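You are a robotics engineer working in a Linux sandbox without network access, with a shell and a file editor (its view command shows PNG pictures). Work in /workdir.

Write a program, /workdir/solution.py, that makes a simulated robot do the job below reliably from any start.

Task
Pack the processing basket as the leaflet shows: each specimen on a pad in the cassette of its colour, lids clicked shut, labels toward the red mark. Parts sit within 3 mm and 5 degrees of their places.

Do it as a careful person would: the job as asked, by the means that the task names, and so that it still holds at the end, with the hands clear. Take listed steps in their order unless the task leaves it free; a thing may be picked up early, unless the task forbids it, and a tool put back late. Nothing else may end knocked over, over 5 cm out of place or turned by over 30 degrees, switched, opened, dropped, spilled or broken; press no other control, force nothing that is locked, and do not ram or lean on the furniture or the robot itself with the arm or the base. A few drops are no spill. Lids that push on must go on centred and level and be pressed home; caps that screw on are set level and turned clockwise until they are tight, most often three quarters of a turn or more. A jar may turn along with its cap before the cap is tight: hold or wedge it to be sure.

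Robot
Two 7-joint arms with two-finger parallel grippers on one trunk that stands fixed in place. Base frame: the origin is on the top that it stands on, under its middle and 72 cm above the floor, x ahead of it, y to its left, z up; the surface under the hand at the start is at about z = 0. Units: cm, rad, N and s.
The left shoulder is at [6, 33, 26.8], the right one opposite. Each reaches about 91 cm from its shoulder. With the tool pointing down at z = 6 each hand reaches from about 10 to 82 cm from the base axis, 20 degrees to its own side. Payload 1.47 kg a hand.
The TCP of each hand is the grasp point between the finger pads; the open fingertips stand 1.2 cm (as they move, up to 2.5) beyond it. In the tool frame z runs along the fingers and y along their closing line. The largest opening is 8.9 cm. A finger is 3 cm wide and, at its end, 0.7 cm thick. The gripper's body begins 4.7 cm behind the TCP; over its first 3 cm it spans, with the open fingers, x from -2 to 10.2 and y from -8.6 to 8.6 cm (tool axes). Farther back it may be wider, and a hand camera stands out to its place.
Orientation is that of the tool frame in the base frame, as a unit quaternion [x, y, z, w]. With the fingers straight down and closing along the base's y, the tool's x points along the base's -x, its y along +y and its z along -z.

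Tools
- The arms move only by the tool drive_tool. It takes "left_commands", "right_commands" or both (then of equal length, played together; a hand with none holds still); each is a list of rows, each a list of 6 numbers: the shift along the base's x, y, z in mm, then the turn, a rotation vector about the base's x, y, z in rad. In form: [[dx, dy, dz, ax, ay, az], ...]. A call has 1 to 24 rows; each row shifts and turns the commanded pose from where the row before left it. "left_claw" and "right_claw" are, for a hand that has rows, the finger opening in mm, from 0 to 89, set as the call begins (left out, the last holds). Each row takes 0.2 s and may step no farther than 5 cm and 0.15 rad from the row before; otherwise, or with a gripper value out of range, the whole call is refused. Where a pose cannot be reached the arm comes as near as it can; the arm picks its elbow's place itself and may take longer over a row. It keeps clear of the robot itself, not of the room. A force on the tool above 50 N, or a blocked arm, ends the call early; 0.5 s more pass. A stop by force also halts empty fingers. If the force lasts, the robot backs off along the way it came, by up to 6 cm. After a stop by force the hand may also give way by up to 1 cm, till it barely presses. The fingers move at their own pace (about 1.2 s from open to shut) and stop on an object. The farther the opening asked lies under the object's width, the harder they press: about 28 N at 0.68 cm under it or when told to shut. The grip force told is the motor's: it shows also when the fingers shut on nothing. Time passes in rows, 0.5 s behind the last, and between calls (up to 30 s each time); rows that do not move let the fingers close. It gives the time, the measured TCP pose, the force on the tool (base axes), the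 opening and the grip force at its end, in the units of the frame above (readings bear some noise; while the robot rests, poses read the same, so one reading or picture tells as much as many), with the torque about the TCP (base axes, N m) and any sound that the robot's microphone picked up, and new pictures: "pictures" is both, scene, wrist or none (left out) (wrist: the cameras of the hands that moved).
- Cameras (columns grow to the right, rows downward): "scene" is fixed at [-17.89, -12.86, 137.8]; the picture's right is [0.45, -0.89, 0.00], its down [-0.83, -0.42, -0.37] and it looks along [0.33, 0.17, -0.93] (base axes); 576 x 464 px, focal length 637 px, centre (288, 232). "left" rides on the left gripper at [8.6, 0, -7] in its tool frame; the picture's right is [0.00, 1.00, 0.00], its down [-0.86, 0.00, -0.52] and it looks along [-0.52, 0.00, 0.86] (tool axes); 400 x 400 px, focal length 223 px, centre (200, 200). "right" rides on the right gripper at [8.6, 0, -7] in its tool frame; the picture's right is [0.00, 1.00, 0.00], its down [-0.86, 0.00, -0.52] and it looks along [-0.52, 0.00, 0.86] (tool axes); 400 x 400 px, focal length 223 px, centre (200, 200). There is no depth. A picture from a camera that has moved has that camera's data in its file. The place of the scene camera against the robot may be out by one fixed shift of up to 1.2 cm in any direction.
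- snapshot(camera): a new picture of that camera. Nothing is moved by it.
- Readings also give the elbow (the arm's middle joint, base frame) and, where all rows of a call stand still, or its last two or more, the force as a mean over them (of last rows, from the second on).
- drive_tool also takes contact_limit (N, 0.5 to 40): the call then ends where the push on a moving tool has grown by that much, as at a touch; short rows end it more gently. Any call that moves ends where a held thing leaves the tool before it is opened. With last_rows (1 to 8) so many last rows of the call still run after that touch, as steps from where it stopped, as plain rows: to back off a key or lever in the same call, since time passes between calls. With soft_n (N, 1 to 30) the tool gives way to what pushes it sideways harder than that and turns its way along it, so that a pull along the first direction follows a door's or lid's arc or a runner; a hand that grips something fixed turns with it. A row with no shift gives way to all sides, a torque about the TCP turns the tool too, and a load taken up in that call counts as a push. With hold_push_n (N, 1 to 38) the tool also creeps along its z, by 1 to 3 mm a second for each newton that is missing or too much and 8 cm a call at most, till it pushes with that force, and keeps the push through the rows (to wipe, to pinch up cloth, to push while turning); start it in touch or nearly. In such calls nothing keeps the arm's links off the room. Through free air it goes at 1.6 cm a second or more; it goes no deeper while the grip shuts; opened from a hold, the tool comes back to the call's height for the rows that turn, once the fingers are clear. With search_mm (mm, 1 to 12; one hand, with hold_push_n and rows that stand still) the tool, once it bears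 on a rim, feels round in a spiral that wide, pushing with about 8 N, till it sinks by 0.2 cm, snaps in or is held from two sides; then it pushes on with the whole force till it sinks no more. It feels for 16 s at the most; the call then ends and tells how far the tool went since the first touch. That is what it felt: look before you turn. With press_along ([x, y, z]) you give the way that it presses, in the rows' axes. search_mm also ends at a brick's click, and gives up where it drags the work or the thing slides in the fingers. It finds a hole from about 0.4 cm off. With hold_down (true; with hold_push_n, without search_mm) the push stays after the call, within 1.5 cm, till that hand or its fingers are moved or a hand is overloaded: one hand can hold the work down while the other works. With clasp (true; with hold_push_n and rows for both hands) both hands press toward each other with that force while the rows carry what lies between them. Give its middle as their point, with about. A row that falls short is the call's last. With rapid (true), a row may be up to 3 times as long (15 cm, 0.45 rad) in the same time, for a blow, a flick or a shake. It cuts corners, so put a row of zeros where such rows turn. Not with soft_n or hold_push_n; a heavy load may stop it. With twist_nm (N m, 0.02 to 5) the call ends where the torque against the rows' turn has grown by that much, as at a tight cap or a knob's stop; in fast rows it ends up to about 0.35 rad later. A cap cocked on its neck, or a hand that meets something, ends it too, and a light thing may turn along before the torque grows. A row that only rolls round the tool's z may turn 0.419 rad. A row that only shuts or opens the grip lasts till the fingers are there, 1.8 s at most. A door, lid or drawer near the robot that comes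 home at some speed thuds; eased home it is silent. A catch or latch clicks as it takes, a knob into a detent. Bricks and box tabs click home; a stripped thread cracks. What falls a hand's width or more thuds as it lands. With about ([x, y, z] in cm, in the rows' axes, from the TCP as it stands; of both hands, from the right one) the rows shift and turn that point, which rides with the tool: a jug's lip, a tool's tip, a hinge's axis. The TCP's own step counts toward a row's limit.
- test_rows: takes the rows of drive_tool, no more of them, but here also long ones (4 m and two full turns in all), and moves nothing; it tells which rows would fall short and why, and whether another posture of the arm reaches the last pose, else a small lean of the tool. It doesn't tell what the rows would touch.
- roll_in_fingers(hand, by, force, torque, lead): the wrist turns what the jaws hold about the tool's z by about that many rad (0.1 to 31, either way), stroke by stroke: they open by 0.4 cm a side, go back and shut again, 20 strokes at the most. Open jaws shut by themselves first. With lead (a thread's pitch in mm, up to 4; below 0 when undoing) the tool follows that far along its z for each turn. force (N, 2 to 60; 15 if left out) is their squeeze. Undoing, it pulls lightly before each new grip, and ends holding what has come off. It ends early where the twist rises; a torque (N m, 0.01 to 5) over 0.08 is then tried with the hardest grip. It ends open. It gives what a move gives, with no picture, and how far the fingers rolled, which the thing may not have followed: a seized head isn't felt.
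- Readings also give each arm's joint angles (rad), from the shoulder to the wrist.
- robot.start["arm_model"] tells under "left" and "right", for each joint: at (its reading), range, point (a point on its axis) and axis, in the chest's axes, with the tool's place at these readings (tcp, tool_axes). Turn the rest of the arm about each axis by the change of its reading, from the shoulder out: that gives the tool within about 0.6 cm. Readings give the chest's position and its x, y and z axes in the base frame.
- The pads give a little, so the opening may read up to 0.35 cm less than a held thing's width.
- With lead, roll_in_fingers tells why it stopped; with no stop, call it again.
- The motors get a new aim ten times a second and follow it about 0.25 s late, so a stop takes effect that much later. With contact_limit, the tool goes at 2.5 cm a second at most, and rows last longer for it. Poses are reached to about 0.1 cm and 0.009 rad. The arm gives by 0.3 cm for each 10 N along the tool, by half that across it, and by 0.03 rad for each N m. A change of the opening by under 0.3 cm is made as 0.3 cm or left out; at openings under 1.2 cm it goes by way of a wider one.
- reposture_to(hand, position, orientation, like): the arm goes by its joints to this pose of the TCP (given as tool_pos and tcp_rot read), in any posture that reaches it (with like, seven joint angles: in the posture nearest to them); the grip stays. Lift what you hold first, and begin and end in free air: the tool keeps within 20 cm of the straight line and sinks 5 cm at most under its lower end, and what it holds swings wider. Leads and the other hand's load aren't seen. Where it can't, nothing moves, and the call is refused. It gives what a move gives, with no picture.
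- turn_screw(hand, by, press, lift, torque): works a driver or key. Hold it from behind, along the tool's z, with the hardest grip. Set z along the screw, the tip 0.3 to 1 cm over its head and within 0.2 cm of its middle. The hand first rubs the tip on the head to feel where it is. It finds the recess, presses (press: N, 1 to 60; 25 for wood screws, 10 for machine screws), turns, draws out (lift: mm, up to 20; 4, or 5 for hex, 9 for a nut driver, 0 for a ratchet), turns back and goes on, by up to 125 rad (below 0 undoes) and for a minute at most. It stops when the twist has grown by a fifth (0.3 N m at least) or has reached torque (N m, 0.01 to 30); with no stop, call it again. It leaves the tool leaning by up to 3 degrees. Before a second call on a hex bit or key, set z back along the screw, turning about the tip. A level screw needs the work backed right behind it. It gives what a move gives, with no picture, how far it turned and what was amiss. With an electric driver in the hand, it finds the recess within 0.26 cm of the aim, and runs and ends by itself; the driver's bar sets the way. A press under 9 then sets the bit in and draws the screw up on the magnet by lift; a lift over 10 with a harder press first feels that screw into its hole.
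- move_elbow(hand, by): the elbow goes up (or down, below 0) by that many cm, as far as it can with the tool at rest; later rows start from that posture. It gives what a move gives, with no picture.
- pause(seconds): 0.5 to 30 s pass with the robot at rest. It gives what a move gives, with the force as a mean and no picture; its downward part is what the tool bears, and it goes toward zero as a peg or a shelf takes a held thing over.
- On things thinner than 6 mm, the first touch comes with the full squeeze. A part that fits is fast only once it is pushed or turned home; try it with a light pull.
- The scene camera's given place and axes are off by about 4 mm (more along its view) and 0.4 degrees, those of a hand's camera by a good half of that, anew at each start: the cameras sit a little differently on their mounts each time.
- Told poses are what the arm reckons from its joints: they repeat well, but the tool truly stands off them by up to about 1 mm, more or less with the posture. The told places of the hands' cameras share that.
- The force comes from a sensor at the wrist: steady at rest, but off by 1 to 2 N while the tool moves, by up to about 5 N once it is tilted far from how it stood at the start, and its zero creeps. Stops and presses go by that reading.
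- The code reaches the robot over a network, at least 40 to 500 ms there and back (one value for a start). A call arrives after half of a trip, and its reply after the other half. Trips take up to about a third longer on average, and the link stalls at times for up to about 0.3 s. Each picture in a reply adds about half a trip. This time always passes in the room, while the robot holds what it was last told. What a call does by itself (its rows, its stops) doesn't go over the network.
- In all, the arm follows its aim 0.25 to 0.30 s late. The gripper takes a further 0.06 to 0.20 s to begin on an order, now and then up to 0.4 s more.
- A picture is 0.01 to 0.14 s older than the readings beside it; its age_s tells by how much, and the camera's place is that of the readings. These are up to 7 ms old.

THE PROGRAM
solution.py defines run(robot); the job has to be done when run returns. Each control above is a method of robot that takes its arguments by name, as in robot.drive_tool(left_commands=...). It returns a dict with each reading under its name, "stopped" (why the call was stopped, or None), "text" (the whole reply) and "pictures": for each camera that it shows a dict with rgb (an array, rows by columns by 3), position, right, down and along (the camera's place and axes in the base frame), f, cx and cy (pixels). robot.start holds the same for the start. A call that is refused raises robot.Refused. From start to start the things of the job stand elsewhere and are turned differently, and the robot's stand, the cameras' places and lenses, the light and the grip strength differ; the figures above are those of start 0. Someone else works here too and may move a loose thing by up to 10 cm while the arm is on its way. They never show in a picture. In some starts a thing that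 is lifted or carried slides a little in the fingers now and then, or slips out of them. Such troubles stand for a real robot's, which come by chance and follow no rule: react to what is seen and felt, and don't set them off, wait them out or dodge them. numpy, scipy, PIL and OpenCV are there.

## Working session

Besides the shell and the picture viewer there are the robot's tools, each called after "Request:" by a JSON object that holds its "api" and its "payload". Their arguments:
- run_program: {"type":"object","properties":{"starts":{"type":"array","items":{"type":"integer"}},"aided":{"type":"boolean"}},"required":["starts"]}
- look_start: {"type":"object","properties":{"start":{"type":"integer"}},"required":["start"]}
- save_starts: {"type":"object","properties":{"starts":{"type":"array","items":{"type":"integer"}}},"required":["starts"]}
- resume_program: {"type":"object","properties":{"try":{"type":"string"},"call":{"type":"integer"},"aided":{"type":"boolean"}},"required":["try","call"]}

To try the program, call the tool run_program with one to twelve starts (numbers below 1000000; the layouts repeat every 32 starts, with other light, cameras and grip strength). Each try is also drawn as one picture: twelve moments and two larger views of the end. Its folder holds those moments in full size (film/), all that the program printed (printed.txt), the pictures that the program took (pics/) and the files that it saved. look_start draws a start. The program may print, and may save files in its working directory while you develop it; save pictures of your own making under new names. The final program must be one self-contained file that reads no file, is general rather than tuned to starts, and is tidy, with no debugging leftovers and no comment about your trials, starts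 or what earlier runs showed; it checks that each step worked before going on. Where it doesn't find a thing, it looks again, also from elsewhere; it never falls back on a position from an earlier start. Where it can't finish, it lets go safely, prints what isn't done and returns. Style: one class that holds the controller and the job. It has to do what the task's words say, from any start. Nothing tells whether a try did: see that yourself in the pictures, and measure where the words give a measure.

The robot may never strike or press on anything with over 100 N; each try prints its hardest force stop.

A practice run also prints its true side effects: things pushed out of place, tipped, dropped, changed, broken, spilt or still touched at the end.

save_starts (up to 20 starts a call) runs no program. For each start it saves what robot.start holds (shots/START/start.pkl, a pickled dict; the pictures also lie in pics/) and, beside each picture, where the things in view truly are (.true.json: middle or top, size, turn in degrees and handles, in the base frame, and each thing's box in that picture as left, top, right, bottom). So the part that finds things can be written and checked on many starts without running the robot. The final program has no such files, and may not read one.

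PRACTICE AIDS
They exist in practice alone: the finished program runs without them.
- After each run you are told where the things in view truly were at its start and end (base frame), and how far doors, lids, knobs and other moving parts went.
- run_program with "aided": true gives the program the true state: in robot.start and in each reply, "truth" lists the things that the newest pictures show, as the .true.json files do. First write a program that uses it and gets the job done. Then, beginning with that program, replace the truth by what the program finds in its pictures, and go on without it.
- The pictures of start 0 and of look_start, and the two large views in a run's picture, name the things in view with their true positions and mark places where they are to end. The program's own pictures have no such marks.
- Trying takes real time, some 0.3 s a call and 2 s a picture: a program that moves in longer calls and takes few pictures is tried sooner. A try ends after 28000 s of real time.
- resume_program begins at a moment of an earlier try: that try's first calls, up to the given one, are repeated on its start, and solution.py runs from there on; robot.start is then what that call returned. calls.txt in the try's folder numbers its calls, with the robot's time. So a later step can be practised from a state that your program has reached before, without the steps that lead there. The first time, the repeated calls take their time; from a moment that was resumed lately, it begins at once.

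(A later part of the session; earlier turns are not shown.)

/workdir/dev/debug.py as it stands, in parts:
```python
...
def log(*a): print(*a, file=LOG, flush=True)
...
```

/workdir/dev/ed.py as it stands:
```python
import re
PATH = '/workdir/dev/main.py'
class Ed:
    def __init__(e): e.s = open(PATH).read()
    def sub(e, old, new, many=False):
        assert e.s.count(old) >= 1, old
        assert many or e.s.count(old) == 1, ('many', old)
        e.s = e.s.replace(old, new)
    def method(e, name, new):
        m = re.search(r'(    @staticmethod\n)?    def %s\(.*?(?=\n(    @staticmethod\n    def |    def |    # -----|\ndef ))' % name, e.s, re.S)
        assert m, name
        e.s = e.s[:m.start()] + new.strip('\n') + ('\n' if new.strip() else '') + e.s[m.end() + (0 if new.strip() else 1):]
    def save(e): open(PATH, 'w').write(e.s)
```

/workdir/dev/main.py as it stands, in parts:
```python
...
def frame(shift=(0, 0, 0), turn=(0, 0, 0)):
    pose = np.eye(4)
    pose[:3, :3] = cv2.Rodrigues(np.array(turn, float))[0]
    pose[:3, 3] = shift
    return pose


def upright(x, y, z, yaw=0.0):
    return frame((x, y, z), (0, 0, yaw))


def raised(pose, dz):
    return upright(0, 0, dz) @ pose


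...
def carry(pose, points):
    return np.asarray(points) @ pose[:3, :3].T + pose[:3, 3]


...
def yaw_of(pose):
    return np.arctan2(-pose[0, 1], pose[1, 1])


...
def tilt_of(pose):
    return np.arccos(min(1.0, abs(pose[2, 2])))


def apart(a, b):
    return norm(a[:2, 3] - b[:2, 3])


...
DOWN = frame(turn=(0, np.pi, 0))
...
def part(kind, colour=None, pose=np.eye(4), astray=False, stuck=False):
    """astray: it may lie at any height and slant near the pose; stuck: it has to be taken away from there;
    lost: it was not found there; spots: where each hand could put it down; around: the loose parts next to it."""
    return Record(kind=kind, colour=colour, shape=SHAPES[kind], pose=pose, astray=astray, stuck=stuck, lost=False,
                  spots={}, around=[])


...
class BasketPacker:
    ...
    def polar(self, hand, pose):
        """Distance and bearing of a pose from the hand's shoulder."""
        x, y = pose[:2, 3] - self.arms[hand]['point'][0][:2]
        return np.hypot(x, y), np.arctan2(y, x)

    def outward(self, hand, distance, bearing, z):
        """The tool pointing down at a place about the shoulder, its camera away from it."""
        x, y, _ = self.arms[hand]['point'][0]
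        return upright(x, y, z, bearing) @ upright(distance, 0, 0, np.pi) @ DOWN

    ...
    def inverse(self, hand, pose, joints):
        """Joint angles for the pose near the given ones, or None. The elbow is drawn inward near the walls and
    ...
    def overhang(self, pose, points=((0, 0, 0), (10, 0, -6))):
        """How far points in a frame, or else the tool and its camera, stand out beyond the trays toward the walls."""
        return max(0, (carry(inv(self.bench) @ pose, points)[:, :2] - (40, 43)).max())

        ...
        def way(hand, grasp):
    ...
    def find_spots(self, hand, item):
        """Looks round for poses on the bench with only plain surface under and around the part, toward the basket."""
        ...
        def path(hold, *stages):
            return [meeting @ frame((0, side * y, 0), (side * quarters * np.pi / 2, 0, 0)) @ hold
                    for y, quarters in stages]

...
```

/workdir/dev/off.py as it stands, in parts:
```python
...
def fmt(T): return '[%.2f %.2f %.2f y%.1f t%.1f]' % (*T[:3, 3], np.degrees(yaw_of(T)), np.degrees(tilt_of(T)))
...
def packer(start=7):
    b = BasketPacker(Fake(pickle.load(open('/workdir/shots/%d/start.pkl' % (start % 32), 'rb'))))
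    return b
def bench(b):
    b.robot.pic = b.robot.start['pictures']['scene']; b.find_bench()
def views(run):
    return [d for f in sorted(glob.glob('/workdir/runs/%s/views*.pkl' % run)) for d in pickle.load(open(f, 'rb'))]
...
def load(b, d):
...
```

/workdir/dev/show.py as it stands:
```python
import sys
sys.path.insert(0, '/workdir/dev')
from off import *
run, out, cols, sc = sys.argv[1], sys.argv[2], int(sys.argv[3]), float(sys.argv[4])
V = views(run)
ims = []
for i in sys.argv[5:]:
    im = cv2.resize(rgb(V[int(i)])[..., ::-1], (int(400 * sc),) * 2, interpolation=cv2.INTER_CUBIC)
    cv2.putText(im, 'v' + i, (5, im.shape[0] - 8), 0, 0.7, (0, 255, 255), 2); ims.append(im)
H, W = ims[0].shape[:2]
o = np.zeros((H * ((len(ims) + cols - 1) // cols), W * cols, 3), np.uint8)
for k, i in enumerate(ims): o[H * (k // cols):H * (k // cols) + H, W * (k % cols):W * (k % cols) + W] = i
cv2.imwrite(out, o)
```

View /tmp/l3.png

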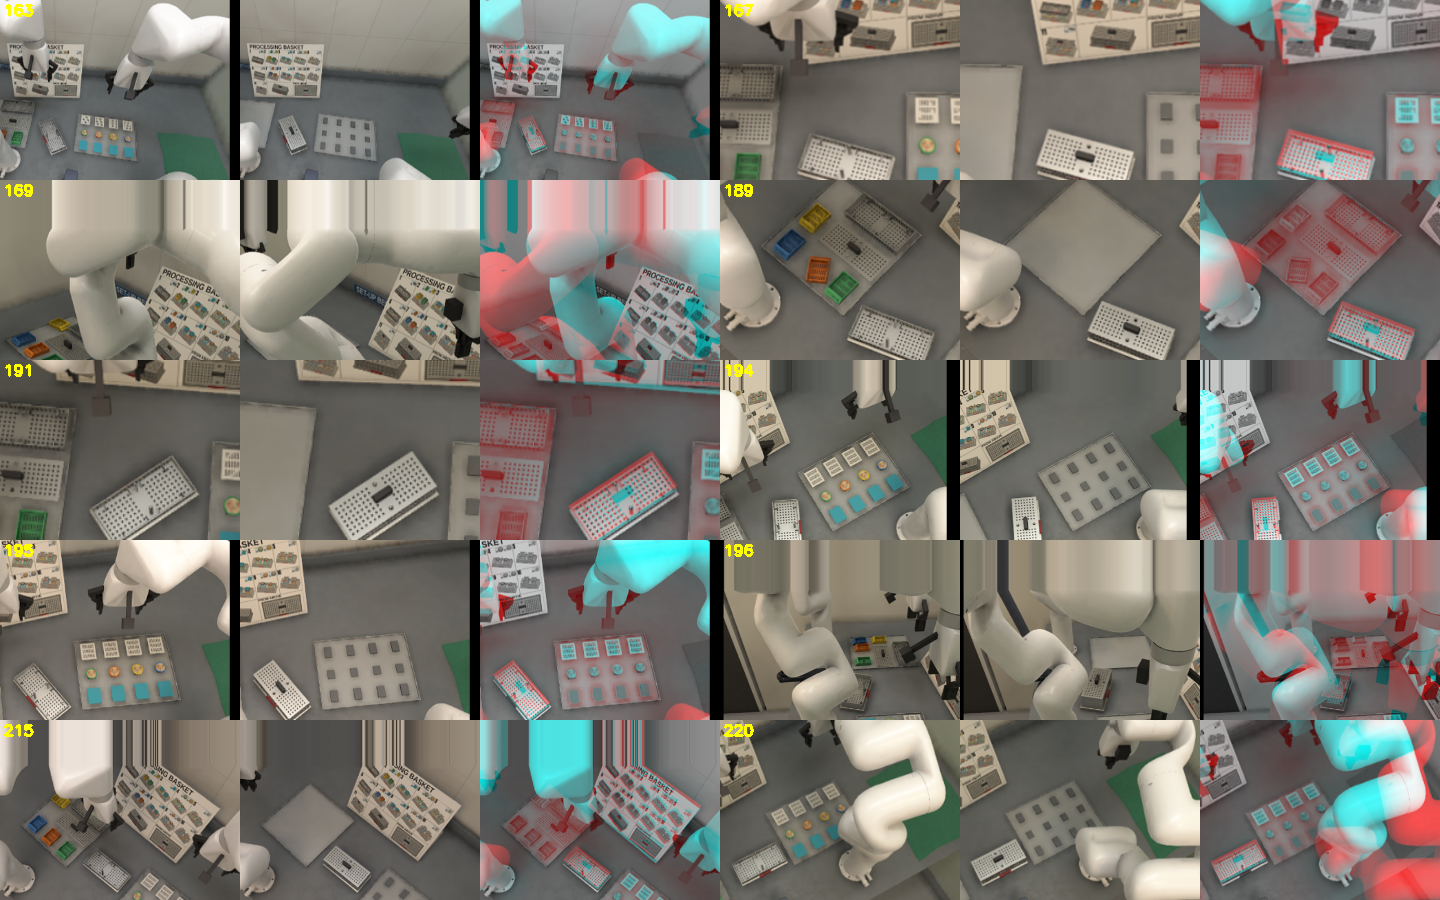

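```bash
cd /workdir && for r in 047_start215 043_start191; do echo $r; grep -E "SETBACK|examine|spots|set aside|\* +hover|^==" runs/$r/log.txt | cut -c1-130 | grep -B1 -A1 -E "^\*" | head -40; done; cat > dev/t_bench.py <<'EOF'
from off import *
import os, json
out = []
for run in sorted(glob.glob('/workdir/runs/04[2367]_*') + glob.glob('/workdir/runs/039_*')):
    n = int(run.split('start')[1]); B = pickle.load(open(run + '/views000.pkl', 'rb'))[0]['bench']
    b = packer(n); bench(b); d = inv(b.bench) @ B
    out.append('%d:(%.0f %.0f %.0f)' % (n, d[0, 3], d[1, 3], np.degrees(yaw_of(d))))
print(*out)
EOF
python3 dev/t_bench.py
```

```text
047_start215
== 4:pad teal #127 t=209.7 real=460
* SETBACK #146 v31 4:pad the pad left the fingers
*   v32 examine 4:pad [27.26 -25.03 10.49 y-94.7 t0.1] -> [27.78 -24.97 1.20 y-99.6 t22.6]  err [-0.    0.01  0.08] yaw -0.6 tilt 
*   v33 spots 4:pad right 8 ['[45.86 -5.63 0.00 y40.6 t0.0]'] 16s
*   hover #161 4:pad right (1, 0) cost 5.7 [28.31 -23.55 13.12 y-99.6 t1.4] [ 0.4 -0.7 -0.   2.9  0.   0.9 -1. ] 24s
*   set aside #178 4:pad [45.96 -5.59 -0.06 y40.5 t0.2] 
== 5:specimen yellow #208 t=352.3 real=778
--
== 12:pad teal #432 t=683.4 real=1677
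*   v82 spots 12:pad right 8 ['[47.32 -24.66 0.00 y-94.4 t0.0]'] 21s
*   hover #454 12:pad right (0, 0) cost 3.6 [21.15 -35.51 14.00 y178.3 t11.5] [ 1.  -0.4 -0.9  2.6  2.8 -1.  -2.7] 73s
* SETBACK #464 v85 12:pad the pad left the fingers
*   set aside #464 12:pad [21.77 -35.75 11.27 y-94.5 t0.2] ASTRAY
*   v86 examine 12:pad [21.77 -35.75 11.27 y-94.5 t0.2] -> [20.50 -38.25 1.06 y-120.4 t5.3]  err [-0.1   0.03  0.06] yaw -0.4 tilt
*   v87 spots 12:pad right 8 ['[47.32 -24.66 0.00 y-94.5 t0.0]'] 13s
* SETBACK #520 v90 12:pad the pad left the fingers
*   v93 examine 12:pad [50.30 -8.64 -0.23 y174.2 t2.7] -> [50.14 -8.55 0.02 y-5.0 t5.7]  err [-0.08 -0.06  0.02] yaw -0.0 tilt 180
*   v93 examine 12:pad [35.80 -0.83 11.74 y80.9 t0.3] -> [50.14 -8.55 0.02 y-5.0 t5.7]  err [-0.08 -0.06  0.02] yaw -0.0 tilt 180 
*   v94 spots 12:pad right 8 ['[47.68 -22.02 0.00 y-4.5 t0.0]'] 11s
*   hover #539 12:pad right (1, 1) cost 6.0 [50.15 -9.27 13.49 y-5.0 t5.7] [ 0.4  0.2  0.1  2.2 -0.   0.7 -2.5] 22s
*   v98 examine 12:pad [50.19 -8.53 0.00 y-4.9 t0.0] -> [50.09 -8.58 -0.12 y175.1 t4.5]  err [-0.12 -0.08 -0.12] yaw 0.1 tilt 180 
*   hover #553 12:pad right (0, 1) cost 4.6 [49.21 -7.20 13.40 y-95.0 t4.5] [ 0.5  0.2  0.1  2.1 -0.1  0.8 -0.9] 12s
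*   set aside #571 12:pad [47.70 -21.96 -0.05 y175.4 t0.1] 
== 13:pad teal #599 t=960.6 real=2271
043_start191
== 3:pad teal #92 t=147.7 real=213
* SETBACK #116 v25 3:pad the pad left the fingers
*   v26 examine 3:pad [35.44 -9.13 11.71 y147.8 t0.0] -> [30.28 -8.70 3.59 y-89.4 t8.7]  err [ 0.    0.02 -0.11] yaw -0.4 tilt 171
*   v27 spots 3:pad right 8 ['[45.29 -14.00 0.00 y38.6 t0.0]'] 9s
*   hover #130 3:pad right (0, 0) cost 4.7 [30.51 -7.78 13.60 y1.3 t6.8] [ 0.9 -0.2  0.   2.6 -0.2  0.8 -2.2] 16s
*   set aside #145 3:pad [45.29 -13.96 -0.17 y-141.3 t0.3] 
== 4:pad teal #173 t=273.5 real=454
--
== 8:lid None #306 t=461.0 real=841
* SETBACK #321 v60 8:lid the lid left the fingers
*   v63 examine 8:lid [33.10 0.87 10.61 y-62.5 t0.1] -> [39.05 3.03 0.00 y-85.5 t0.0] UPTURNED err [ 6.35 11.23 -3.35] yaw -27.5 t
*   v64 spots 8:lid right 7 ['[47.14 -10.21 0.00 y-96.3 t0.0]'] 59s
*   set aside #370 8:lid [47.16 -10.16 0.13 y-96.3 t0.2] 
== 9:tier None #404 t=682.5 real=1384
--
== 12:pad teal #494 t=813.3 real=1704
* SETBACK #515 v92 12:pad the pad left the fingers
*   v93 examine 12:pad [38.75 -34.83 12.61 y11.2 t0.4] -> [49.77 -29.47 0.00 y-89.4 t0.0]  err [-0.03  0.03  0.  ] yaw 0.6 tilt 0 
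*   v97 examine 12:pad [49.77 -29.49 0.00 y-89.3 t0.0] -> [49.79 -29.49 0.00 y-89.4 t0.0]  err [-0.01  0.01  0.  ] yaw 0.6 tilt 0 
*   v101 examine 12:pad [49.79 -29.51 0.00 y-89.4 t0.0] -> [49.78 -29.47 0.00 y-89.4 t0.0]  err [-0.02  0.03  0.  ] yaw 0.6 tilt 0
*   v102 spots 12:pad right 8 ['[45.29 -14.00 0.00 y-6.3 t0.0]'] 15s
*   hover #558 12:pad right (1, 0) cost 4.5 [49.78 -29.47 13.00 y-89.4 t0.0] [ 0.2  0.  -0.1  2.3  0.   0.8 -1.5] 26s
*   set aside #573 12:pad [45.35 -13.88 -0.02 y-6.2 t0.2] 
== 13:pad teal #601 t=976.4 real=2072Traceback (most recent call last):
  File "/workdir/dev/t_bench.py", line 6, in <module>
    b = packer(n); bench(b); d = inv(b.bench) @ B
                                 ~~~~~~~~~~~~~^~~
ValueError: matmul: Input operand 1 does not have enough dimensions (has 0, gufunc core with signature (n?,k),(k,m?)->(n?,m?) requires 1)
```

```bash
cd /workdir && cat > dev/t_bench.py <<'EOF'
from off import *
out = []
for run in sorted(glob.glob('/workdir/runs/04[237]_*') + glob.glob('/workdir/runs/039_*')):
    n = int(run.split('start')[1]); V = pickle.load(open(run + '/views000.pkl', 'rb')); B = V[2]['bench']
    tier = next(t for d in V for t in d['truth'] or [] if 'tier' in t['name'])
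    lids = {tuple(t['centre']) for d in V[:40] for t in d['truth'] or [] if 'lid' in t['name'] and t['centre'][2] < 2}
    L = carry(inv(B), list(lids)); l = L[L[:, 1].argmax()]; T = carry(inv(B), tier['centre'])
    out.append('%d:(%.0f %.0f y%.0f | %.0f %.0f)' % (n, T[0], T[1], tier['yaw'] + 90 - np.degrees(yaw_of(B)), l[0], l[1]))
print(*out)
EOF
python3 dev/t_bench.py
```

```text
121:(19 21 y1 | 17 -21) 129:(20 21 y1 | 16 -21) 160:(19 21 y3 | 16 -21) 162:(19 22 y1 | 15 -20) 163:(12 21 y9 | 14 -21) 164:(20 25 y1 | 16 -21) 165:(16 24 y3 | 15 -18) 166:(22 19 y1 | 17 -24) 167:(21 21 y1 | 16 -23) 168:(20 21 y1 | 16 -22) 169:(21 23 y1 | 17 -19) 172:(18 22 y2 | 15 -22) 173:(20 22 y5 | 16 -20) 174:(19 16 y1 | 16 -26) 175:(19 21 y2 | 16 -24) 176:(20 20 y3 | 15 -21) 177:(20 21 y1 | 16 -21) 178:(19 20 y1 | 15 -24) 179:(21 17 y1 | 15 -24) 180:(19 29 y2 | 16 -17) 181:(20 22 y-1 | 16 -26) 182:(21 16 y2 | 16 -26) 183:(22 20 y1 | 16 -22) 184:(21 19 y2 | 16 -23) 185:(19 20 y2 | 16 -21) 186:(20 21 y1 | 16 -20) 187:(19 21 y2 | 15 -20) 188:(21 20 y1 | 16 -24) 189:(21 20 y0 | 16 -20) 190:(20 19 y-0 | 16 -22) 191:(20 18 y-0 | 16 -25) 192:(20 22 y2 | 16 -21) 193:(20 21 y1 | 16 -21) 194:(21 24 y0 | 16 -18) 195:(17 21 y4 | 16 -22) 196:(20 22 y1 | 15 -24) 209:(19 18 y1 | 14 -24) 210:(20 21 y2 | 16 -23) 211:(21 18 y1 | 15 -23) 212:(19 22 y2 | 15 -24) 213:(20 30 y-1 | 14 -17) 214:(19 23 y4 | 15 -20) 215:(21 20 y1 | 15 -21) 216:(21 18 y1 | 16 -24) 217:(20 20 y1 | 16 -22) 218:(20 21 y1 | 16 -20) 219:(18 17 y3 | 15 -25) 220:(21 22 y2 | 16 -21)
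```

```bash
cd /workdir && cat > dev/e_leaf.py <<'EOF'
from ed import Ed
e = Ed()
e.sub('''NUDGES = [''', '''TIPS = [(x, y, 2.5) for x in (-1.5, 1.5) for y in (-4, 4)]
BODY = [(x, y, -4.7) for x, y in ((10, -3), (10, 3), (-3, -7), (-3, 7))]  # corners of the gripper with its camera
NUDGES = [''')
e.sub('''    def crowding(self, hand, pose):
        """How near the tool comes to the robot, the table and the walls; its camera is best on the robot's side."""
''', '''    def intrusion(self, pose):
        """How far the gripper reaches into the room of the leaflet, which stands leaning back behind the trays."""
        x, y, z = carry(inv(self.bench) @ pose, TIPS + BODY).T
        return (x - 24.5 - 0.45 * z)[(y > -43) & (z < 28)].max(initial=0)

    def drawn_back(self, pose):
        """The tool moved toward the trays until it is clear of the leaflet."""
        return frame(-self.intrusion(pose) * self.bench[:3, 0]) @ pose

    def crowding(self, hand, pose):
        """How near the tool comes to the robot and to what stands around; its camera is best on the robot's side."""
''')
e.sub('''        lowest = carry(pose, [(x, y, -4.7) for x, y in ((10, -3), (10, 3), (-3, -7), (-3, 7))])[:, 2].min()
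''', '''        lowest = carry(pose, BODY)[:, 2].min()
''')
e.sub('''                + self.overhang(pose) / 2 + norm(camera) / 50 + 6 * tilt_of(pose) ** 2)''',
      '''                + self.overhang(pose) / 2 + self.intrusion(pose) + norm(camera) / 50 + 6 * tilt_of(pose) ** 2)''')
e.sub('''        """Joint angles to pass between two postures, so that the tool neither tips nor sinks on its way."""''',
      '''        """Joint angles to pass between two postures, so that the tool does not tip, sink or meet the leaflet."""''')
e.sub('''                      or course[:, 3].min() < even[:, 3].min() - 0.5):''',
      '''                      or course[:, 3].min() < even[:, 3].min() - 0.5 or max(map(self.intrusion, poses[1:-1])) > 0.7):''')
e.sub('''self.inverse(hand, level, (start + end) / 2))''', '''self.inverse(hand, self.drawn_back(level), (start + end) / 2))''')
e.sub('''            stops = (pose @ upright(0, side, 0) for side in (4, -4, 0, 8, -8) if strain < np.inf)''',
      '''            stops = (self.drawn_back(pose @ upright(0, side, 0)) for side in (4, -4, 0, 8, -8) if strain < np.inf)''')
e.sub('''            station = self.outward(hand, 42, bearing, 24)
''', '''            station = self.drawn_back(self.outward(hand, 42, bearing, 24))
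''')
e.sub('''                spots += [(-apart(pose, item.pose) - 1.3 * apart(pose, self.basket), pose) for pose in poses
                          if 22 < self.polar(hand, pose)[0] < 56 and apart(pose, self.basket) > 17]
''', '''                spots += [(-detour(pose), pose) for pose in poses
                          if 22 < self.polar(hand, pose)[0] < 56 and apart(pose, self.basket) > 17]
''')
e.sub('''        if hand in item.spots:
            return
''', '''        def detour(pose):
            return apart(pose, item.pose) + 1.3 * apart(pose, self.basket) + 8 * self.intrusion(raised(pose, 2) @ DOWN)

        if hand in item.spots:
            return
''')
e.save()
EOF
python3 dev/e_leaf.py && python3 dev/lint.py; awk 'length > 120 {print FILENAME": "FNR" "length}' dev/main.py
cat > dev/t_spots.py <<'EOF'
from off import *
import re, os
for run in sorted(glob.glob('/workdir/runs/04[367]_*')):
    name = os.path.basename(run); n = int(name.split('start')[1])
    ev = re.findall(r'v(\d+) spots \d+:(\w+) (\w+) (\d+) (.*?) \d+s', open(run + '/log.txt').read())
    if not ev: continue
    V = views(name); b = packer(n)
    for v, kind, hand, cnt, old in ev[:3]:
        v = int(v); seq = []
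        while V[v]['hand'] == hand and abs(V[v]['state'][hand + '_tool_pos'][2] - 24) < 0.3: seq.insert(0, V[v]); v -= 1
        if not seq: continue
        W = [load(b, d) for d in seq]; it = iter(W); left = [len(W)]
        class P(BasketPacker):
            def make_way(s, h): pass
            def set_opening(s, *a): pass
            def travel(s, *a): left[0] -= 1; return left[0] >= 0
            def look(s, h): return next(it)
        b.__class__ = P
        item = part(kind, None, b.bench @ upright(5, -30 if hand == 'right' else 20, 0)); t = time.time()
        b.find_spots(hand, item); b.__class__ = BasketPacker
        o = np.array(old.strip("[]'").split()[:3], float) if old != '[]' else np.zeros(3)
        print(n, kind, hand, len(W), 'old', carry(inv(b.bench), o)[:2].round(), 'new', *[carry(inv(b.bench), p[:3, 3])[:2].round() for p in item.spots[hand][:4]], '%.1fs' % (time.time() - t))
EOF
python3 dev/t_spots.py | head -60
```

```text
never called __init__
unknown attrs set()
unused top []
long lines [] lines 1573
185 cassette left 2 old [-22.   2.] new [-20.   3.] [ 13. -10.] [-22.  -1.] [-20.  -8.] 0.3s
185 tier left 2 old [-18. -13.] new [-18. -13.] [-16. -17.] [-12. -20.] [-16. -21.] 0.3s
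185 cassette left 2 old [-23.  -2.] new [-20.  -8.] [-23.  -2.] [-18. -13.] [-11. -18.] 0.3s
186 pad right 1 old [ -7. -12.] new [ -7. -12.] [-10. -14.] [-12. -17.] [-12.   0.] 0.1s
186 pad right 1 old [ -7. -12.] new [ -7. -12.] [-10. -14.] [-12. -17.] [-12.   3.] 0.1s
186 pad left 1 old [-10.  -8.] new [18. 16.] [-8. -9.] [24.  4.] [ -8. -13.] 0.1s
191 pad right 1 old [ 22. -16.] new [ -8. -17.] [-10.  -4.] [ 24. -14.] [-8.  0.] 0.1s
191 lid right 1 old [ 24. -12.] new [ -8. -17.] [-10.  -2.] [ 24. -14.] [-7.  2.] 0.1s
191 pad right 1 old [ 22. -16.] new [ 22. -16.] [ 24. -12.] [24. -4.] [25. -8.] 0.1s
193 lid right 2 old [ 14. -10.] new [-11. -18.] [ 14. -10.] [17. -8.] [ 20. -10.] 0.2s
193 cassette left 1 old [14.  4.] new [14.  4.] [16.  0.] [16. -4.] [18.  4.] 0.1s
194 pad left 1 old [20. -9.] new [20.  7.] [21.  3.] [21. -4.] [20. -9.] 0.1s
195 cassette left 1 old [18.  2.] new [18.  3.] [22.  3.] [21. -1.] [26. 36.] 0.1s
197 pad right 1 old [  8. -48.] new [  8. -48.] [ 12. -48.] [  4. -49.] [ 16. -48.] 0.2s
198 pad right 1 old [ 26. -24.] new [-23. -16.] [ 26. -24.] [ 26. -28.] [ 26. -32.] 0.1s
198 lid right 1 old [ 26. -26.] new [-23. -17.] [ 26. -26.] [ 14. -56.] [ 28. -50.] 0.1s
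199 cassette left 1 old [17.  2.] new [17.  4.] [18.  0.] [21.  4.] [20. -4.] 0.1s
199 pad right 1 old [ 18. -13.] new [ 18. -13.] [ 22. -14.] [ 26. -25.] [ 26. -29.] 0.1s
201 pad right 1 old [  6. -14.] new [  6. -14.] [  8. -10.] [ 10. -16.] [ 9. -6.] 0.2s
201 pad right 1 old [-24.  10.] new [-24.  10.] [ 18. -41.] [ 18. -45.] [-26.  14.] 0.2s
205 pad right 2 old [ 20. -10.] new [ -7. -14.] [ 20. -10.] [-10. -17.] [ 24. -13.] 0.2s
205 pad right 1 old [ -7. -14.] new [ -7. -14.] [ 20. -12.] [-10. -17.] [ 26. -20.] 0.1s
206 pad right 1 old [ 26. -32.] new [ 28. -48.] [ 25. -50.] [ 26. -32.] [ 28. -42.] 0.1s
208 cassette left 1 old [21.  6.] new [21.  4.] [20. 18.] [22.  0.] [22. -4.] 0.1s
209 pad right 1 old [ 18. -14.] new [ 18. -14.] [ 20. -10.] [ 22. -13.] [ 25. -26.] 0.1s
211 pad right 1 old [ 22. -14.] new [ 22. -13.] [22. -9.] [22. -5.] [ 26. -17.] 0.1s
214 pad right 1 old [13. -2.] new [13. -2.] [16. -5.] [18. -8.] [22. -9.] 0.1s
214 pad right 1 old [ 26. -25.] new [-24.  12.] [-27.  15.] [  4. -54.] [  8. -54.] 0.2s
215 pad right 1 old [ 22. -13.] new [ 22. -10.] [ 26. -29.] [ 28. -49.] [ 26. -33.] 0.1s
215 pad right 1 old [ 26. -32.] new [-22. -25.] [  6. -56.] [ 10. -56.] [ 14. -56.] 0.1s
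215 pad right 1 old [ 26. -32.] new [-22. -25.] [  9. -56.] [ 13. -56.] [ 26. -32.] 0.1s
216 pad right 1 old [ 26. -40.] new [ 28. -48.] [ 13. -57.] [ 28. -42.] [ 26. -52.] 0.1s
217 cassette left 2 old [-20.   2.] new [-20.   2.] [-20.  -2.] [-20.  -6.] [-19. -10.] 0.2s
217 tier left 2 old [-19. -10.] new [-19. -10.] [-16. -14.] [-14. -18.] [-11. -21.] 0.2s
217 cassette left 2 old [-22.  -2.] new [-22.  -2.] [-20.  -6.] [-19. -10.] [-16. -14.] 0.2s
218 pad right 1 old [ 28. -40.] new [  6. -54.] [ 10. -54.] [ -6. -53.] [ 14. -54.] 0.1s
218 pad left 1 old [ 6. 16.] new [ 5. 16.] [20. 16.] [-11.   7.] [21. 20.] 0.1s
218 pad left 1 old [ 8. 16.] new [ 5. 16.] [ 9. 16.] [ 5. 20.] [13. 15.] 0.2s
219 pad right 1 old [ 26. -40.] new [ 28. -48.] [ 28. -42.] [ 26. -52.] [ 30. -50.] 0.1s
219 pad right 1 old [ 21. -16.] new [ -8. -16.] [ 21. -16.] [-11. -24.] [-11.  -8.] 0.1s
```

```bash
cd /workdir && cat > dev/e_leaf2.py <<'EOF'
from ed import Ed
e = Ed()
e.sub('''        def detour(pose):
            return apart(pose, item.pose) + 1.3 * apart(pose, self.basket) + 8 * self.intrusion(raised(pose, 2) @ DOWN)
''', '''        def bother(pose):
            crowding = self.crowding(hand, raised(pose, 2) @ DOWN)
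            return apart(pose, item.pose) + 1.3 * apart(pose, self.basket) + 5 * crowding
''')
e.sub('-detour(pose)', '-bother(pose)')
e.sub('BENCH = ((-31, 35)', 'BENCH = ((-31, 31)')
e.save()
EOF
python3 dev/e_leaf2.py; python3 dev/t_spots.py | cut -c1-100 | head -60
```

```text
185 cassette left 2 old [-22.   2.] new [-20.   3.] [-22.  -2.] [ 13. -10.] [-20.  -8.] 0.3s
185 tier left 2 old [-18. -13.] new [-18. -13.] [-16. -17.] [-12. -20.] [-11. -24.] 0.3s
185 cassette left 2 old [-23.  -2.] new [-20.  -8.] [-18. -13.] [-23.  -2.] [-14. -17.] 0.2s
186 pad right 1 old [ -7. -12.] new [ -7. -12.] [-10. -14.] [-12. -17.] [-12.   0.] 0.1s
186 pad right 1 old [ -7. -12.] new [ -7. -12.] [-10. -14.] [-12. -17.] [-12.   3.] 0.1s
186 pad left 1 old [-10.  -8.] new [18. 16.] [-8. -9.] [24.  4.] [-11. -12.] 0.1s
191 pad right 1 old [ 22. -16.] new [ -8. -17.] [ 24. -14.] [-8.  0.] [-11.  -2.] 0.1s
191 lid right 1 old [ 24. -12.] new [ -8. -17.] [ 24. -14.] [-8.  0.] [-11.  -2.] 0.1s
191 pad right 1 old [ 22. -16.] new [ 22. -16.] [ 24. -12.] [24. -4.] [25. -8.] 0.1s
193 lid right 2 old [ 14. -10.] new [ 14. -10.] [-11. -18.] [17. -8.] [ 20. -10.] 0.2s
193 cassette left 1 old [14.  4.] new [14.  3.] [16. -1.] [18.  3.] [16. -5.] 0.1s
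194 pad left 1 old [20. -9.] new [20.  7.] [21.  3.] [21. -4.] [24.  7.] 0.1s
195 cassette left 1 old [18.  2.] new [18.  3.] [22.  3.] [21. -1.] [26. 36.] 0.1s
197 pad right 1 old [  8. -48.] new [  8. -48.] [ 12. -48.] [  4. -49.] [ 16. -48.] 0.1s
198 pad right 1 old [ 26. -24.] new [ 26. -22.] [-23. -17.] [ 26. -26.] [ 26. -30.] 0.1s
198 lid right 1 old [ 26. -26.] new [-23. -17.] [ 14. -56.] [ 18. -56.] [ 22. -56.] 0.1s
199 cassette left 1 old [17.  2.] new [17.  3.] [18. -1.] [21.  4.] [20. -5.] 0.1s
199 pad right 1 old [ 18. -13.] new [ 18. -13.] [ 22. -14.] [ 26. -25.] [ 26. -29.] 0.1s
201 pad right 1 old [  6. -14.] new [  6. -13.] [  9. -10.] [ 10. -14.] [ 9. -6.] 0.2s
201 pad right 1 old [-24.  10.] new [ 18. -41.] [ 18. -45.] [-24.  10.] [ 22. -44.] 0.2s
205 pad right 2 old [ 20. -10.] new [-10. -20.] [ -7. -14.] [ 26. -18.] [ 26. -22.] 0.1s
205 pad right 1 old [ -7. -14.] new [-10. -20.] [ 20. -12.] [ -7. -14.] [ 26. -18.] 0.1s
206 pad right 1 old [ 26. -32.] new [ 26. -32.] [ 26. -36.] [ 25. -50.] [ 26. -40.] 0.1s
208 cassette left 1 old [21.  6.] new [21.  4.] [20. 18.] [22.  0.] [20. 22.] 0.1s
209 pad right 1 old [ 18. -14.] new [ 18. -14.] [ 20. -10.] [ 22. -13.] [ 25. -26.] 0.1s
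211 pad right 1 old [ 22. -14.] new [ 22. -13.] [22. -9.] [22. -5.] [ 26. -20.] 0.1s
214 pad right 1 old [13. -2.] new [13. -2.] [16. -5.] [18. -8.] [22. -9.] 0.1s
214 pad right 1 old [ 26. -25.] new [ 26. -25.] [-24.  12.] [ 26. -29.] [  4. -54.] 0.1s
215 pad right 1 old [ 22. -13.] new [ 22. -10.] [ 26. -29.] [ 26. -33.] [ 26. -37.] 0.1s
215 pad right 1 old [ 26. -32.] new [-22. -25.] [ 26. -30.] [ 26. -34.] [  6. -56.] 0.1s
215 pad right 1 old [ 26. -32.] new [-22. -25.] [ 26. -32.] [ 26. -36.] [  9. -56.] 0.1s
216 pad right 1 old [ 26. -40.] new [ 26. -40.] [ 13. -57.] [ 26. -50.] [ 17. -57.] 0.1s
217 cassette left 2 old [-20.   2.] new [-20.  -1.] [-20.  -5.] [-19. -10.] [-16. -14.] 0.3s
217 tier left 2 old [-19. -10.] new [-19. -10.] [-16. -14.] [-14. -18.] [-11. -21.] 0.2s
217 cassette left 2 old [-22.  -2.] new [-20.  -6.] [-22.  -2.] [-19. -10.] [-16. -14.] 0.2s
218 pad right 1 old [ 28. -40.] new [  6. -54.] [ 10. -54.] [ -6. -53.] [ 14. -54.] 0.1s
218 pad left 1 old [ 6. 16.] new [ 5. 16.] [20. 18.] [-11.   7.] [21. 22.] 0.1s
218 pad left 1 old [ 8. 16.] new [ 5. 16.] [ 9. 16.] [ 6. 20.] [13. 15.] 0.2s
219 pad right 1 old [ 26. -40.] new [ 26. -40.] [ 26. -50.] [ 26. -44.] [  8. -60.] 0.1s
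219 pad right 1 old [ 21. -16.] new [ 21. -16.] [-11.  -6.] [-11. -24.] [ 25. -20.] 0.1s
```

```bash
cd /workdir && cat dev/mkresume.py; python3 dev/mkresume.py 047_start218 35 1 57.92 -30.56 11.47 && python3 -c "import solution"
```

```text
# mkresume.py RUN VIEW NSTEPS [x y z]  -> writes solution.py that goes on from the state of that view; xyz: astray part
import sys, pickle, base64
sys.path.insert(0, '/workdir/dev')
from off import *
run, i, n = sys.argv[1], int(sys.argv[2]), int(sys.argv[3])
V = views(run); d = V[i]
L = lambda ps: [(k, c, p.tolist()) for k, c, p in ps]
st = dict(excess={h: float(x) for h, x in d.get('excess', dict.fromkeys(HANDS, 0)).items()}, mount={h: [v for v in V if v['hand'] == h][-1]['mount'].tolist() for h in HANDS}, basket=d['basket'].tolist(), bench=d['bench'].tolist(),
          tray_yaw=float(d['tray_yaw']), packed=L(d['packed']), sightings=L(d['sightings']), astray=[float(x) for x in sys.argv[4:7]], n=n)
open('/workdir/solution.py', 'w').write(open('/workdir/dev/main.py').read() + open('/workdir/dev/debug.py').read() + '''
ST = %r
class Resumed(Debug):
    def find_bench(s):
        s.mount = {h: np.array(m) for h, m in ST['mount'].items()}; s.basket = np.array(ST['basket']); s.bench = np.array(ST['bench']); s.tray_yaw = ST['tray_yaw']
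        s.packed, s.sightings = ([part(k, c, np.array(p)) for k, c, p in ST[key]] for key in ('packed', 'sightings'))
        s.excess = ST['excess']; s.aim = {h: s.tool(h) for h in HANDS}
        s.first = len(s.packed); s.k = 0
        if ST['astray']: s.sightings.insert(0, part(*LEAFLET[s.first - 1][:2], upright(*ST['astray']), True))
    def find_basket(s): pass
    def install(s, *a):
        s.k += 1
        if s.k >= s.first + ST['n']: raise Setback('enough')
        if s.k >= s.first: super().install(*a)
Debug = Resumed
''' % st)
print('call', d['call'])
call 160
```

Request:
{"api": "resume_program", "payload": {"try": "047_start218", "call": 158, "aided": true}}

```text
start 218: the program ran to its end; ended at 374 s after 78 calls; force stops 0; side effects: none; picture: runs/048_start218/film.png
truly, at the start (base frame, cm): processing basket middle [32.3, 5.3, 3.9], turned -175.0 degrees; upper tier middle [43.1, 28.2, 1.7], turned -83.0 degrees; large cassette middle [31.0, 41.3, 1.3], turned -83.0 degrees; biopsy pad middle [26.9, -15.2, 1.3], turned -81.0 degrees; inked specimen middle [37.1, -29.8, 1.3], turned -81.0 degrees; large cassette middle [23.2, 20.7, 1.3], turned -83.0 degrees; biopsy pad middle [28.1, -23.1, 1.3], turned -81.0 degrees; inked specimen middle [34.6, -14.0, 1.3], turned -81.0 degrees; large cassette middle [20.8, 39.6, 1.3], turned -83.0 degrees; biopsy pad middle [29.4, -31.0, 1.3], turned -81.0 degrees; inked specimen middle [38.3, -37.7, 1.3], turned -81.0 degrees; large cassette middle [22.0, 30.1, 1.3], turned -83.0 degrees; biopsy pad middle [30.6, -38.9, 1.3], turned -81.0 degrees; inked specimen middle [35.8, -21.9, 1.3], turned -81.0 degrees; basket cover middle [32.9, 27.0, 1.8], turned -83.0 degrees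; cassette lid middle [42.8, -12.7, 1.4], turned -81.0 degrees
truly, at the end (base frame, cm): processing basket middle [32.3, 5.3, 3.9], turned -175.0 degrees; upper tier middle [43.1, 28.2, 1.7], turned -83.0 degrees; large cassette middle [36.3, 5.7, 2.7], turned -175.0 degrees; biopsy pad middle [26.9, -15.2, 1.3], turned -81.0 degrees; inked specimen middle [37.1, -29.8, 1.3], turned -81.0 degrees; large cassette middle [28.3, 5.0, 2.7], turned -175.0 degrees; biopsy pad middle [28.1, -23.1, 1.3], turned -81.0 degrees; inked specimen middle [34.6, -14.0, 1.3], turned -81.0 degrees; large cassette middle [20.8, 39.6, 1.3], turned -83.0 degrees; biopsy pad middle [36.4, 5.1, 2.3], turned 5.0 degrees; inked specimen middle [38.3, -37.7, 1.3], turned -81.0 degrees; large cassette middle [22.0, 30.1, 1.3], turned -83.0 degrees; biopsy pad middle [28.3, 4.4, 2.3], turned 5.0 degrees; inked specimen middle [35.8, -21.9, 1.3], turned -81.0 degrees; basket cover middle [32.9, 27.0, 1.8], turned -83.0 degrees; cassette lid middle [42.8, -12.7, 1.4], turned -81.0 degrees
Stopped: enough. Not packed: yellow specimen, green specimen, lid, lid, tier, blue cassette, orange cassette, teal pad, teal pad, blue specimen, orange specimen, lid, lid, cover
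['4:pad left the fingers', '4:pad ']
worst true: [('4:pad', [-0.04, -0.1, 0.03, 0.0, 0.0])]
[-0.01 -0.01] calls 78 refused 0 views 17 real 317
```

```bash
cd /workdir && grep -E "^\*|hover|repos" runs/048_start218/log.txt | cut -c1-170 | head -20; cat runs/048_start218/calls.txt | tail -80 | awk '{printf "%s:%s:%s ", $1, $2, substr($4,1,5)}'; echo; python3 dev/show.py 048_start218 /tmp/l1.png 6 0.6 0 1 2 3 4 5 6 7 8 9 10 12
```

```text
*   v3 examine 4:pad [65.88 -31.81 -0.39 y-83.5 t0.7] -> [65.75 -31.90 -0.07 y-83.6 t4.5]  err [ 0.05  0.12 -0.07] yaw -0.6 tilt 180 10s
*   v3 examine 4:pad [57.92 -30.56 11.47 y-0.0 t0.0] -> [65.75 -31.90 -0.07 y-83.6 t4.5]  err [ 0.05  0.12 -0.07] yaw -0.6 tilt 180 30s
*   v5 spots 4:pad right 8 ['[48.27 -2.31 0.00 y-81.2 t0.0]'] 20s
*   hover #27 4:pad right (0, 1) cost 5.7 [66.14 -30.78 14.19 y6.5 t13.6] [ 0.3  0.8 -0.4  1.2  0.2  1.4  3. ] 44s
  #42 repos right t 315.7 [52.23, -16.38, 14.05] F [0.0, 0.2, 0.0] w 3.92 0.0 q [ 0.5  0.1 -0.2  2.3 -0.   0.6  0.2] thud stopped (right hand): the held thing left the to
* SETBACK #43 v8 4:pad the pad left the fingers
*   set aside #43 4:pad [50.16 -16.74 11.23 y100.1 t0.1] ASTRAY
*   v11 examine 4:pad [54.92 -8.57 -0.00 y-90.4 t0.5] -> [54.90 -8.54 0.00 y-90.4 t0.0]  err [0.1  0.06 0.  ] yaw -0.4 tilt 0 15s
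*   v11 examine 4:pad [50.16 -16.74 11.23 y100.1 t0.1] -> [54.90 -8.54 0.00 y-90.4 t0.0]  err [0.1  0.06 0.  ] yaw -0.4 tilt 0 22s
  hover #54 4:pad right (0, 0) cost 0.0 [54.90 -8.54 13.00 y-0.4 t0.0] [ 0.5  0.4 -0.   1.9  0.   0.9 -2.7] 24s
* SETBACK #77 v17 4:pad enough
* [-0.01 -0.01] calls 78 refused 0 views 17 real 317
157:255.9:repos 158:257.5:drive 159:258.7:repos 160:259.9:repos 161:260.8:repos 162:261.8:repos 163:262.9:repos 164:263.8:repos 165:264.8:repos 166:266.6:repos 167:266.7:snaps 168:267.7:repos 169:267.8:snaps 170:270.5:repos 171:270.6:snaps 172:271.6:repos 173:271.7:snaps 174:277.7:repos 175:279.5:drive 176:279.6:snaps 177:282.1:repos 178:282.2:snaps 179:284.7:drive 180:287.4:repos 181:289.1:repos 182:290.3:repos 183:291.3:repos 184:292.8:repos 185:292.9:test_ 186:293.0:snaps 187:297.9:drive 188:298.0:snaps 189:299.1:drive 190:301.9:drive 191:303.4:drive 192:305.0:drive 193:306.5:drive 194:307.7:repos 195:308.9:repos 196:310.4:repos 197:312.0:repos 198:313.2:repos 199:314.6:repos 200:315.7:repos 201:317.3:drive 202:319.4:repos 203:319.6:snaps 204:320.8:repos 205:320.9:snaps 206:325.0:repos 207:325.1:snaps 208:326.1:repos 209:326.2:snaps 210:333.1:drive 211:334.3:repos 212:334.4:test_ 213:334.5:snaps 214:338.8:drive 215:338.9:snaps 216:339.9:drive 217:342.7:drive 218:344.1:drive 219:345.8:drive 220:347.2:drive 221:353.9:repos 222:354.0:test_ 223:354.1:snaps 224:355.6:drive 225:358.6:drive 226:358.7:snaps 227:359.9:drive 228:362.8:drive 229:364.1:drive 230:365.7:drive 231:367.1:drive 232:368.4:drive 233:368.5:test_ 234:369.7:drive 235:369.8:snaps 236:373.7:repos 
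```

View /workdir/runs/048_start218/film.png

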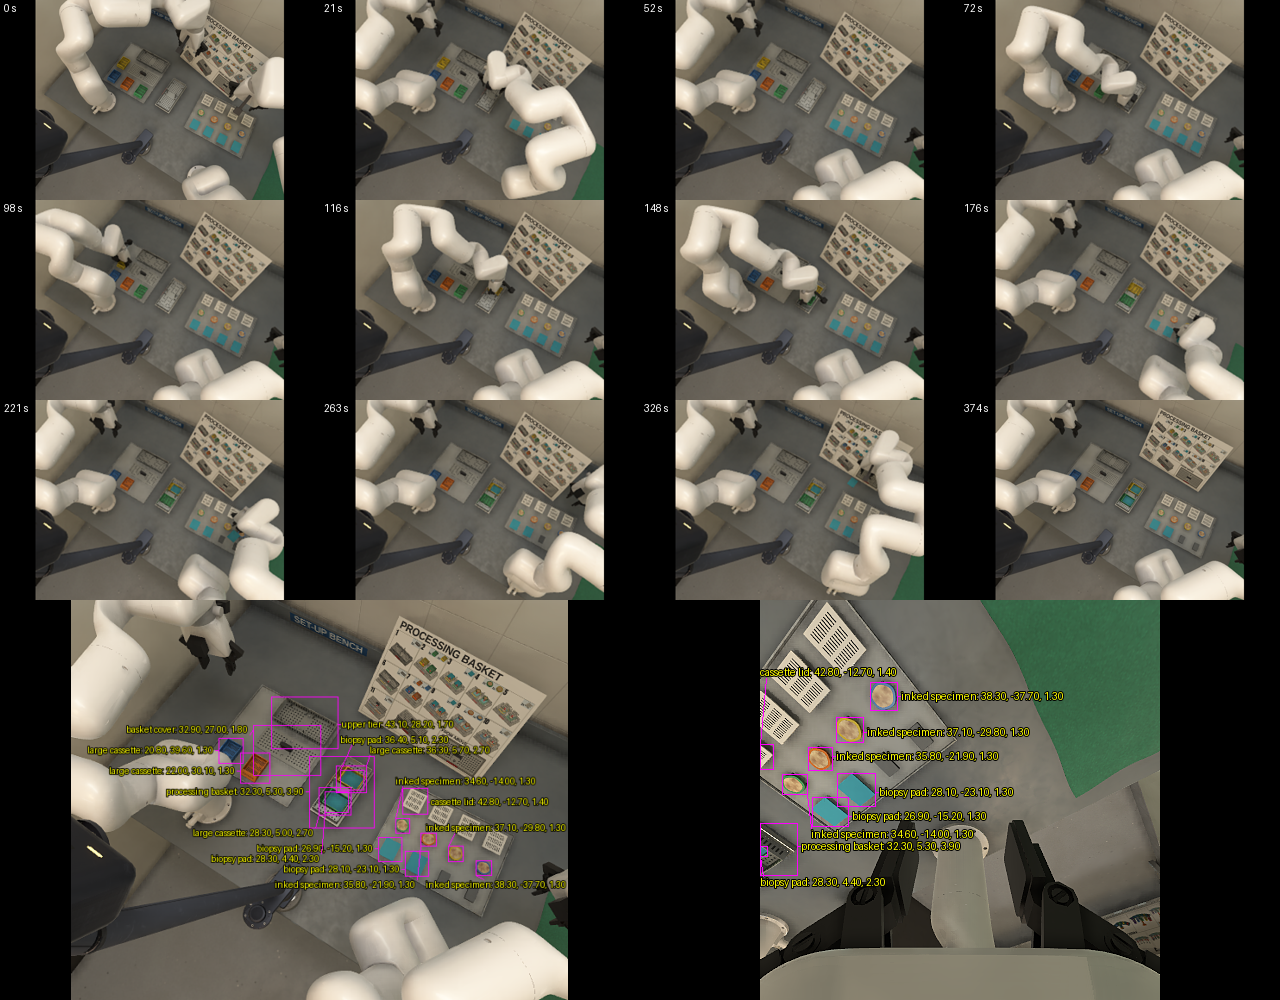

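```bash
cd /workdir && python3 dev/show.py 048_start218 /tmp/l1.png 4 0.8 4 5 8 9 10 11 12 13; cat > dev/t_l6.py <<'EOF'
from off import *
b = packer(218); V = views('048_start218')
for i, d in enumerate(V):
    v = load(b, d); print(i, d['call'], fmt(v.tool), fmt(inv(b.bench) @ v.tool), round(b.intrusion(v.tool), 1), d['state']['right_force'])
EOF
python3 dev/t_l6.py
```

```text
0 9 [53.64 -29.16 15.99 y98.4 t0.2] [24.95 -37.59 15.99 y92.6 t0.2] 0.0 [0.3, 0.2, -0.1]
1 11 [55.14 -28.61 15.95 y98.4 t0.2] [26.50 -37.19 15.95 y92.6 t0.2] 0.0 [0.2, 0.2, 0.1]
2 13 [55.99 -34.46 16.00 y143.5 t0.2] [26.75 -43.10 16.00 y137.7 t0.2] 0.0 [0.3, 0.3, 0.0]
3 15 [53.04 -28.80 15.99 y143.4 t0.1] [24.39 -37.17 15.99 y137.5 t0.1] 0.0 [0.0, 0.1, -0.1]
4 18 [46.12 -20.58 24.01 y-162.6 t0.2] [18.34 -28.29 24.01 y-168.5 t0.2] 0.0 [0.1, 0.2, 0.0]
5 20 [46.14 -45.28 23.98 y162.8 t0.2] [15.85 -52.86 23.98 y156.9 t0.2] 0.0 [-0.4, -0.2, -0.2]
6 28 [66.18 -30.75 14.17 y6.8 t13.8] [37.26 -40.44 14.17 y1.0 t13.8] 8.7 [-0.3, 0.0, 0.2]
7 30 [64.04 -31.85 4.31 y6.7 t13.8] [35.02 -41.32 4.31 y0.9 t13.8] 10.9 [0.0, 0.0, -0.3]
8 45 [52.32 -20.71 16.01 y-125.1 t0.1] [24.49 -29.05 16.01 y-130.9 t0.1] 0.0 [0.0, 0.1, 0.0]
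9 47 [45.73 -16.11 16.02 y-125.1 t0.3] [18.41 -23.80 16.02 y-130.9 t0.3] 0.0 [0.3, 0.2, 0.2]
10 49 [54.98 -4.35 16.05 y10.0 t0.2] [28.80 -13.04 16.05 y4.1 t0.2] 0.0 [-0.2, -0.1, 0.1]
11 51 [55.83 -12.38 16.02 y9.9 t0.1] [28.83 -21.12 16.02 y4.0 t0.1] 0.0 [0.1, 0.1, 0.0]
12 55 [54.87 -8.58 12.95 y-0.3 t0.2] [28.27 -17.24 12.95 y-6.2 t0.2] 1.0 [0.0, -0.3, -0.2]
13 57 [54.92 -8.53 3.99 y-0.3 t0.1] [28.32 -17.19 3.99 y-6.2 t0.1] 5.1 [-0.1, 0.2, -0.1]
14 65 [27.77 9.36 12.96 y95.1 t0.2] [3.13 3.37 12.96 y89.3 t0.2] 0.0 [-0.1, 0.0, 0.1]
15 68 [28.21 4.39 7.09 y95.1 t0.9] [3.06 -1.62 7.09 y89.3 t0.9] 0.0 [0.1, 0.0, 0.2]
16 77 [27.74 9.37 13.01 y95.1 t0.3] [3.10 3.38 13.01 y89.3 t0.3] 0.0 [-0.2, -0.3, 0.3]
```

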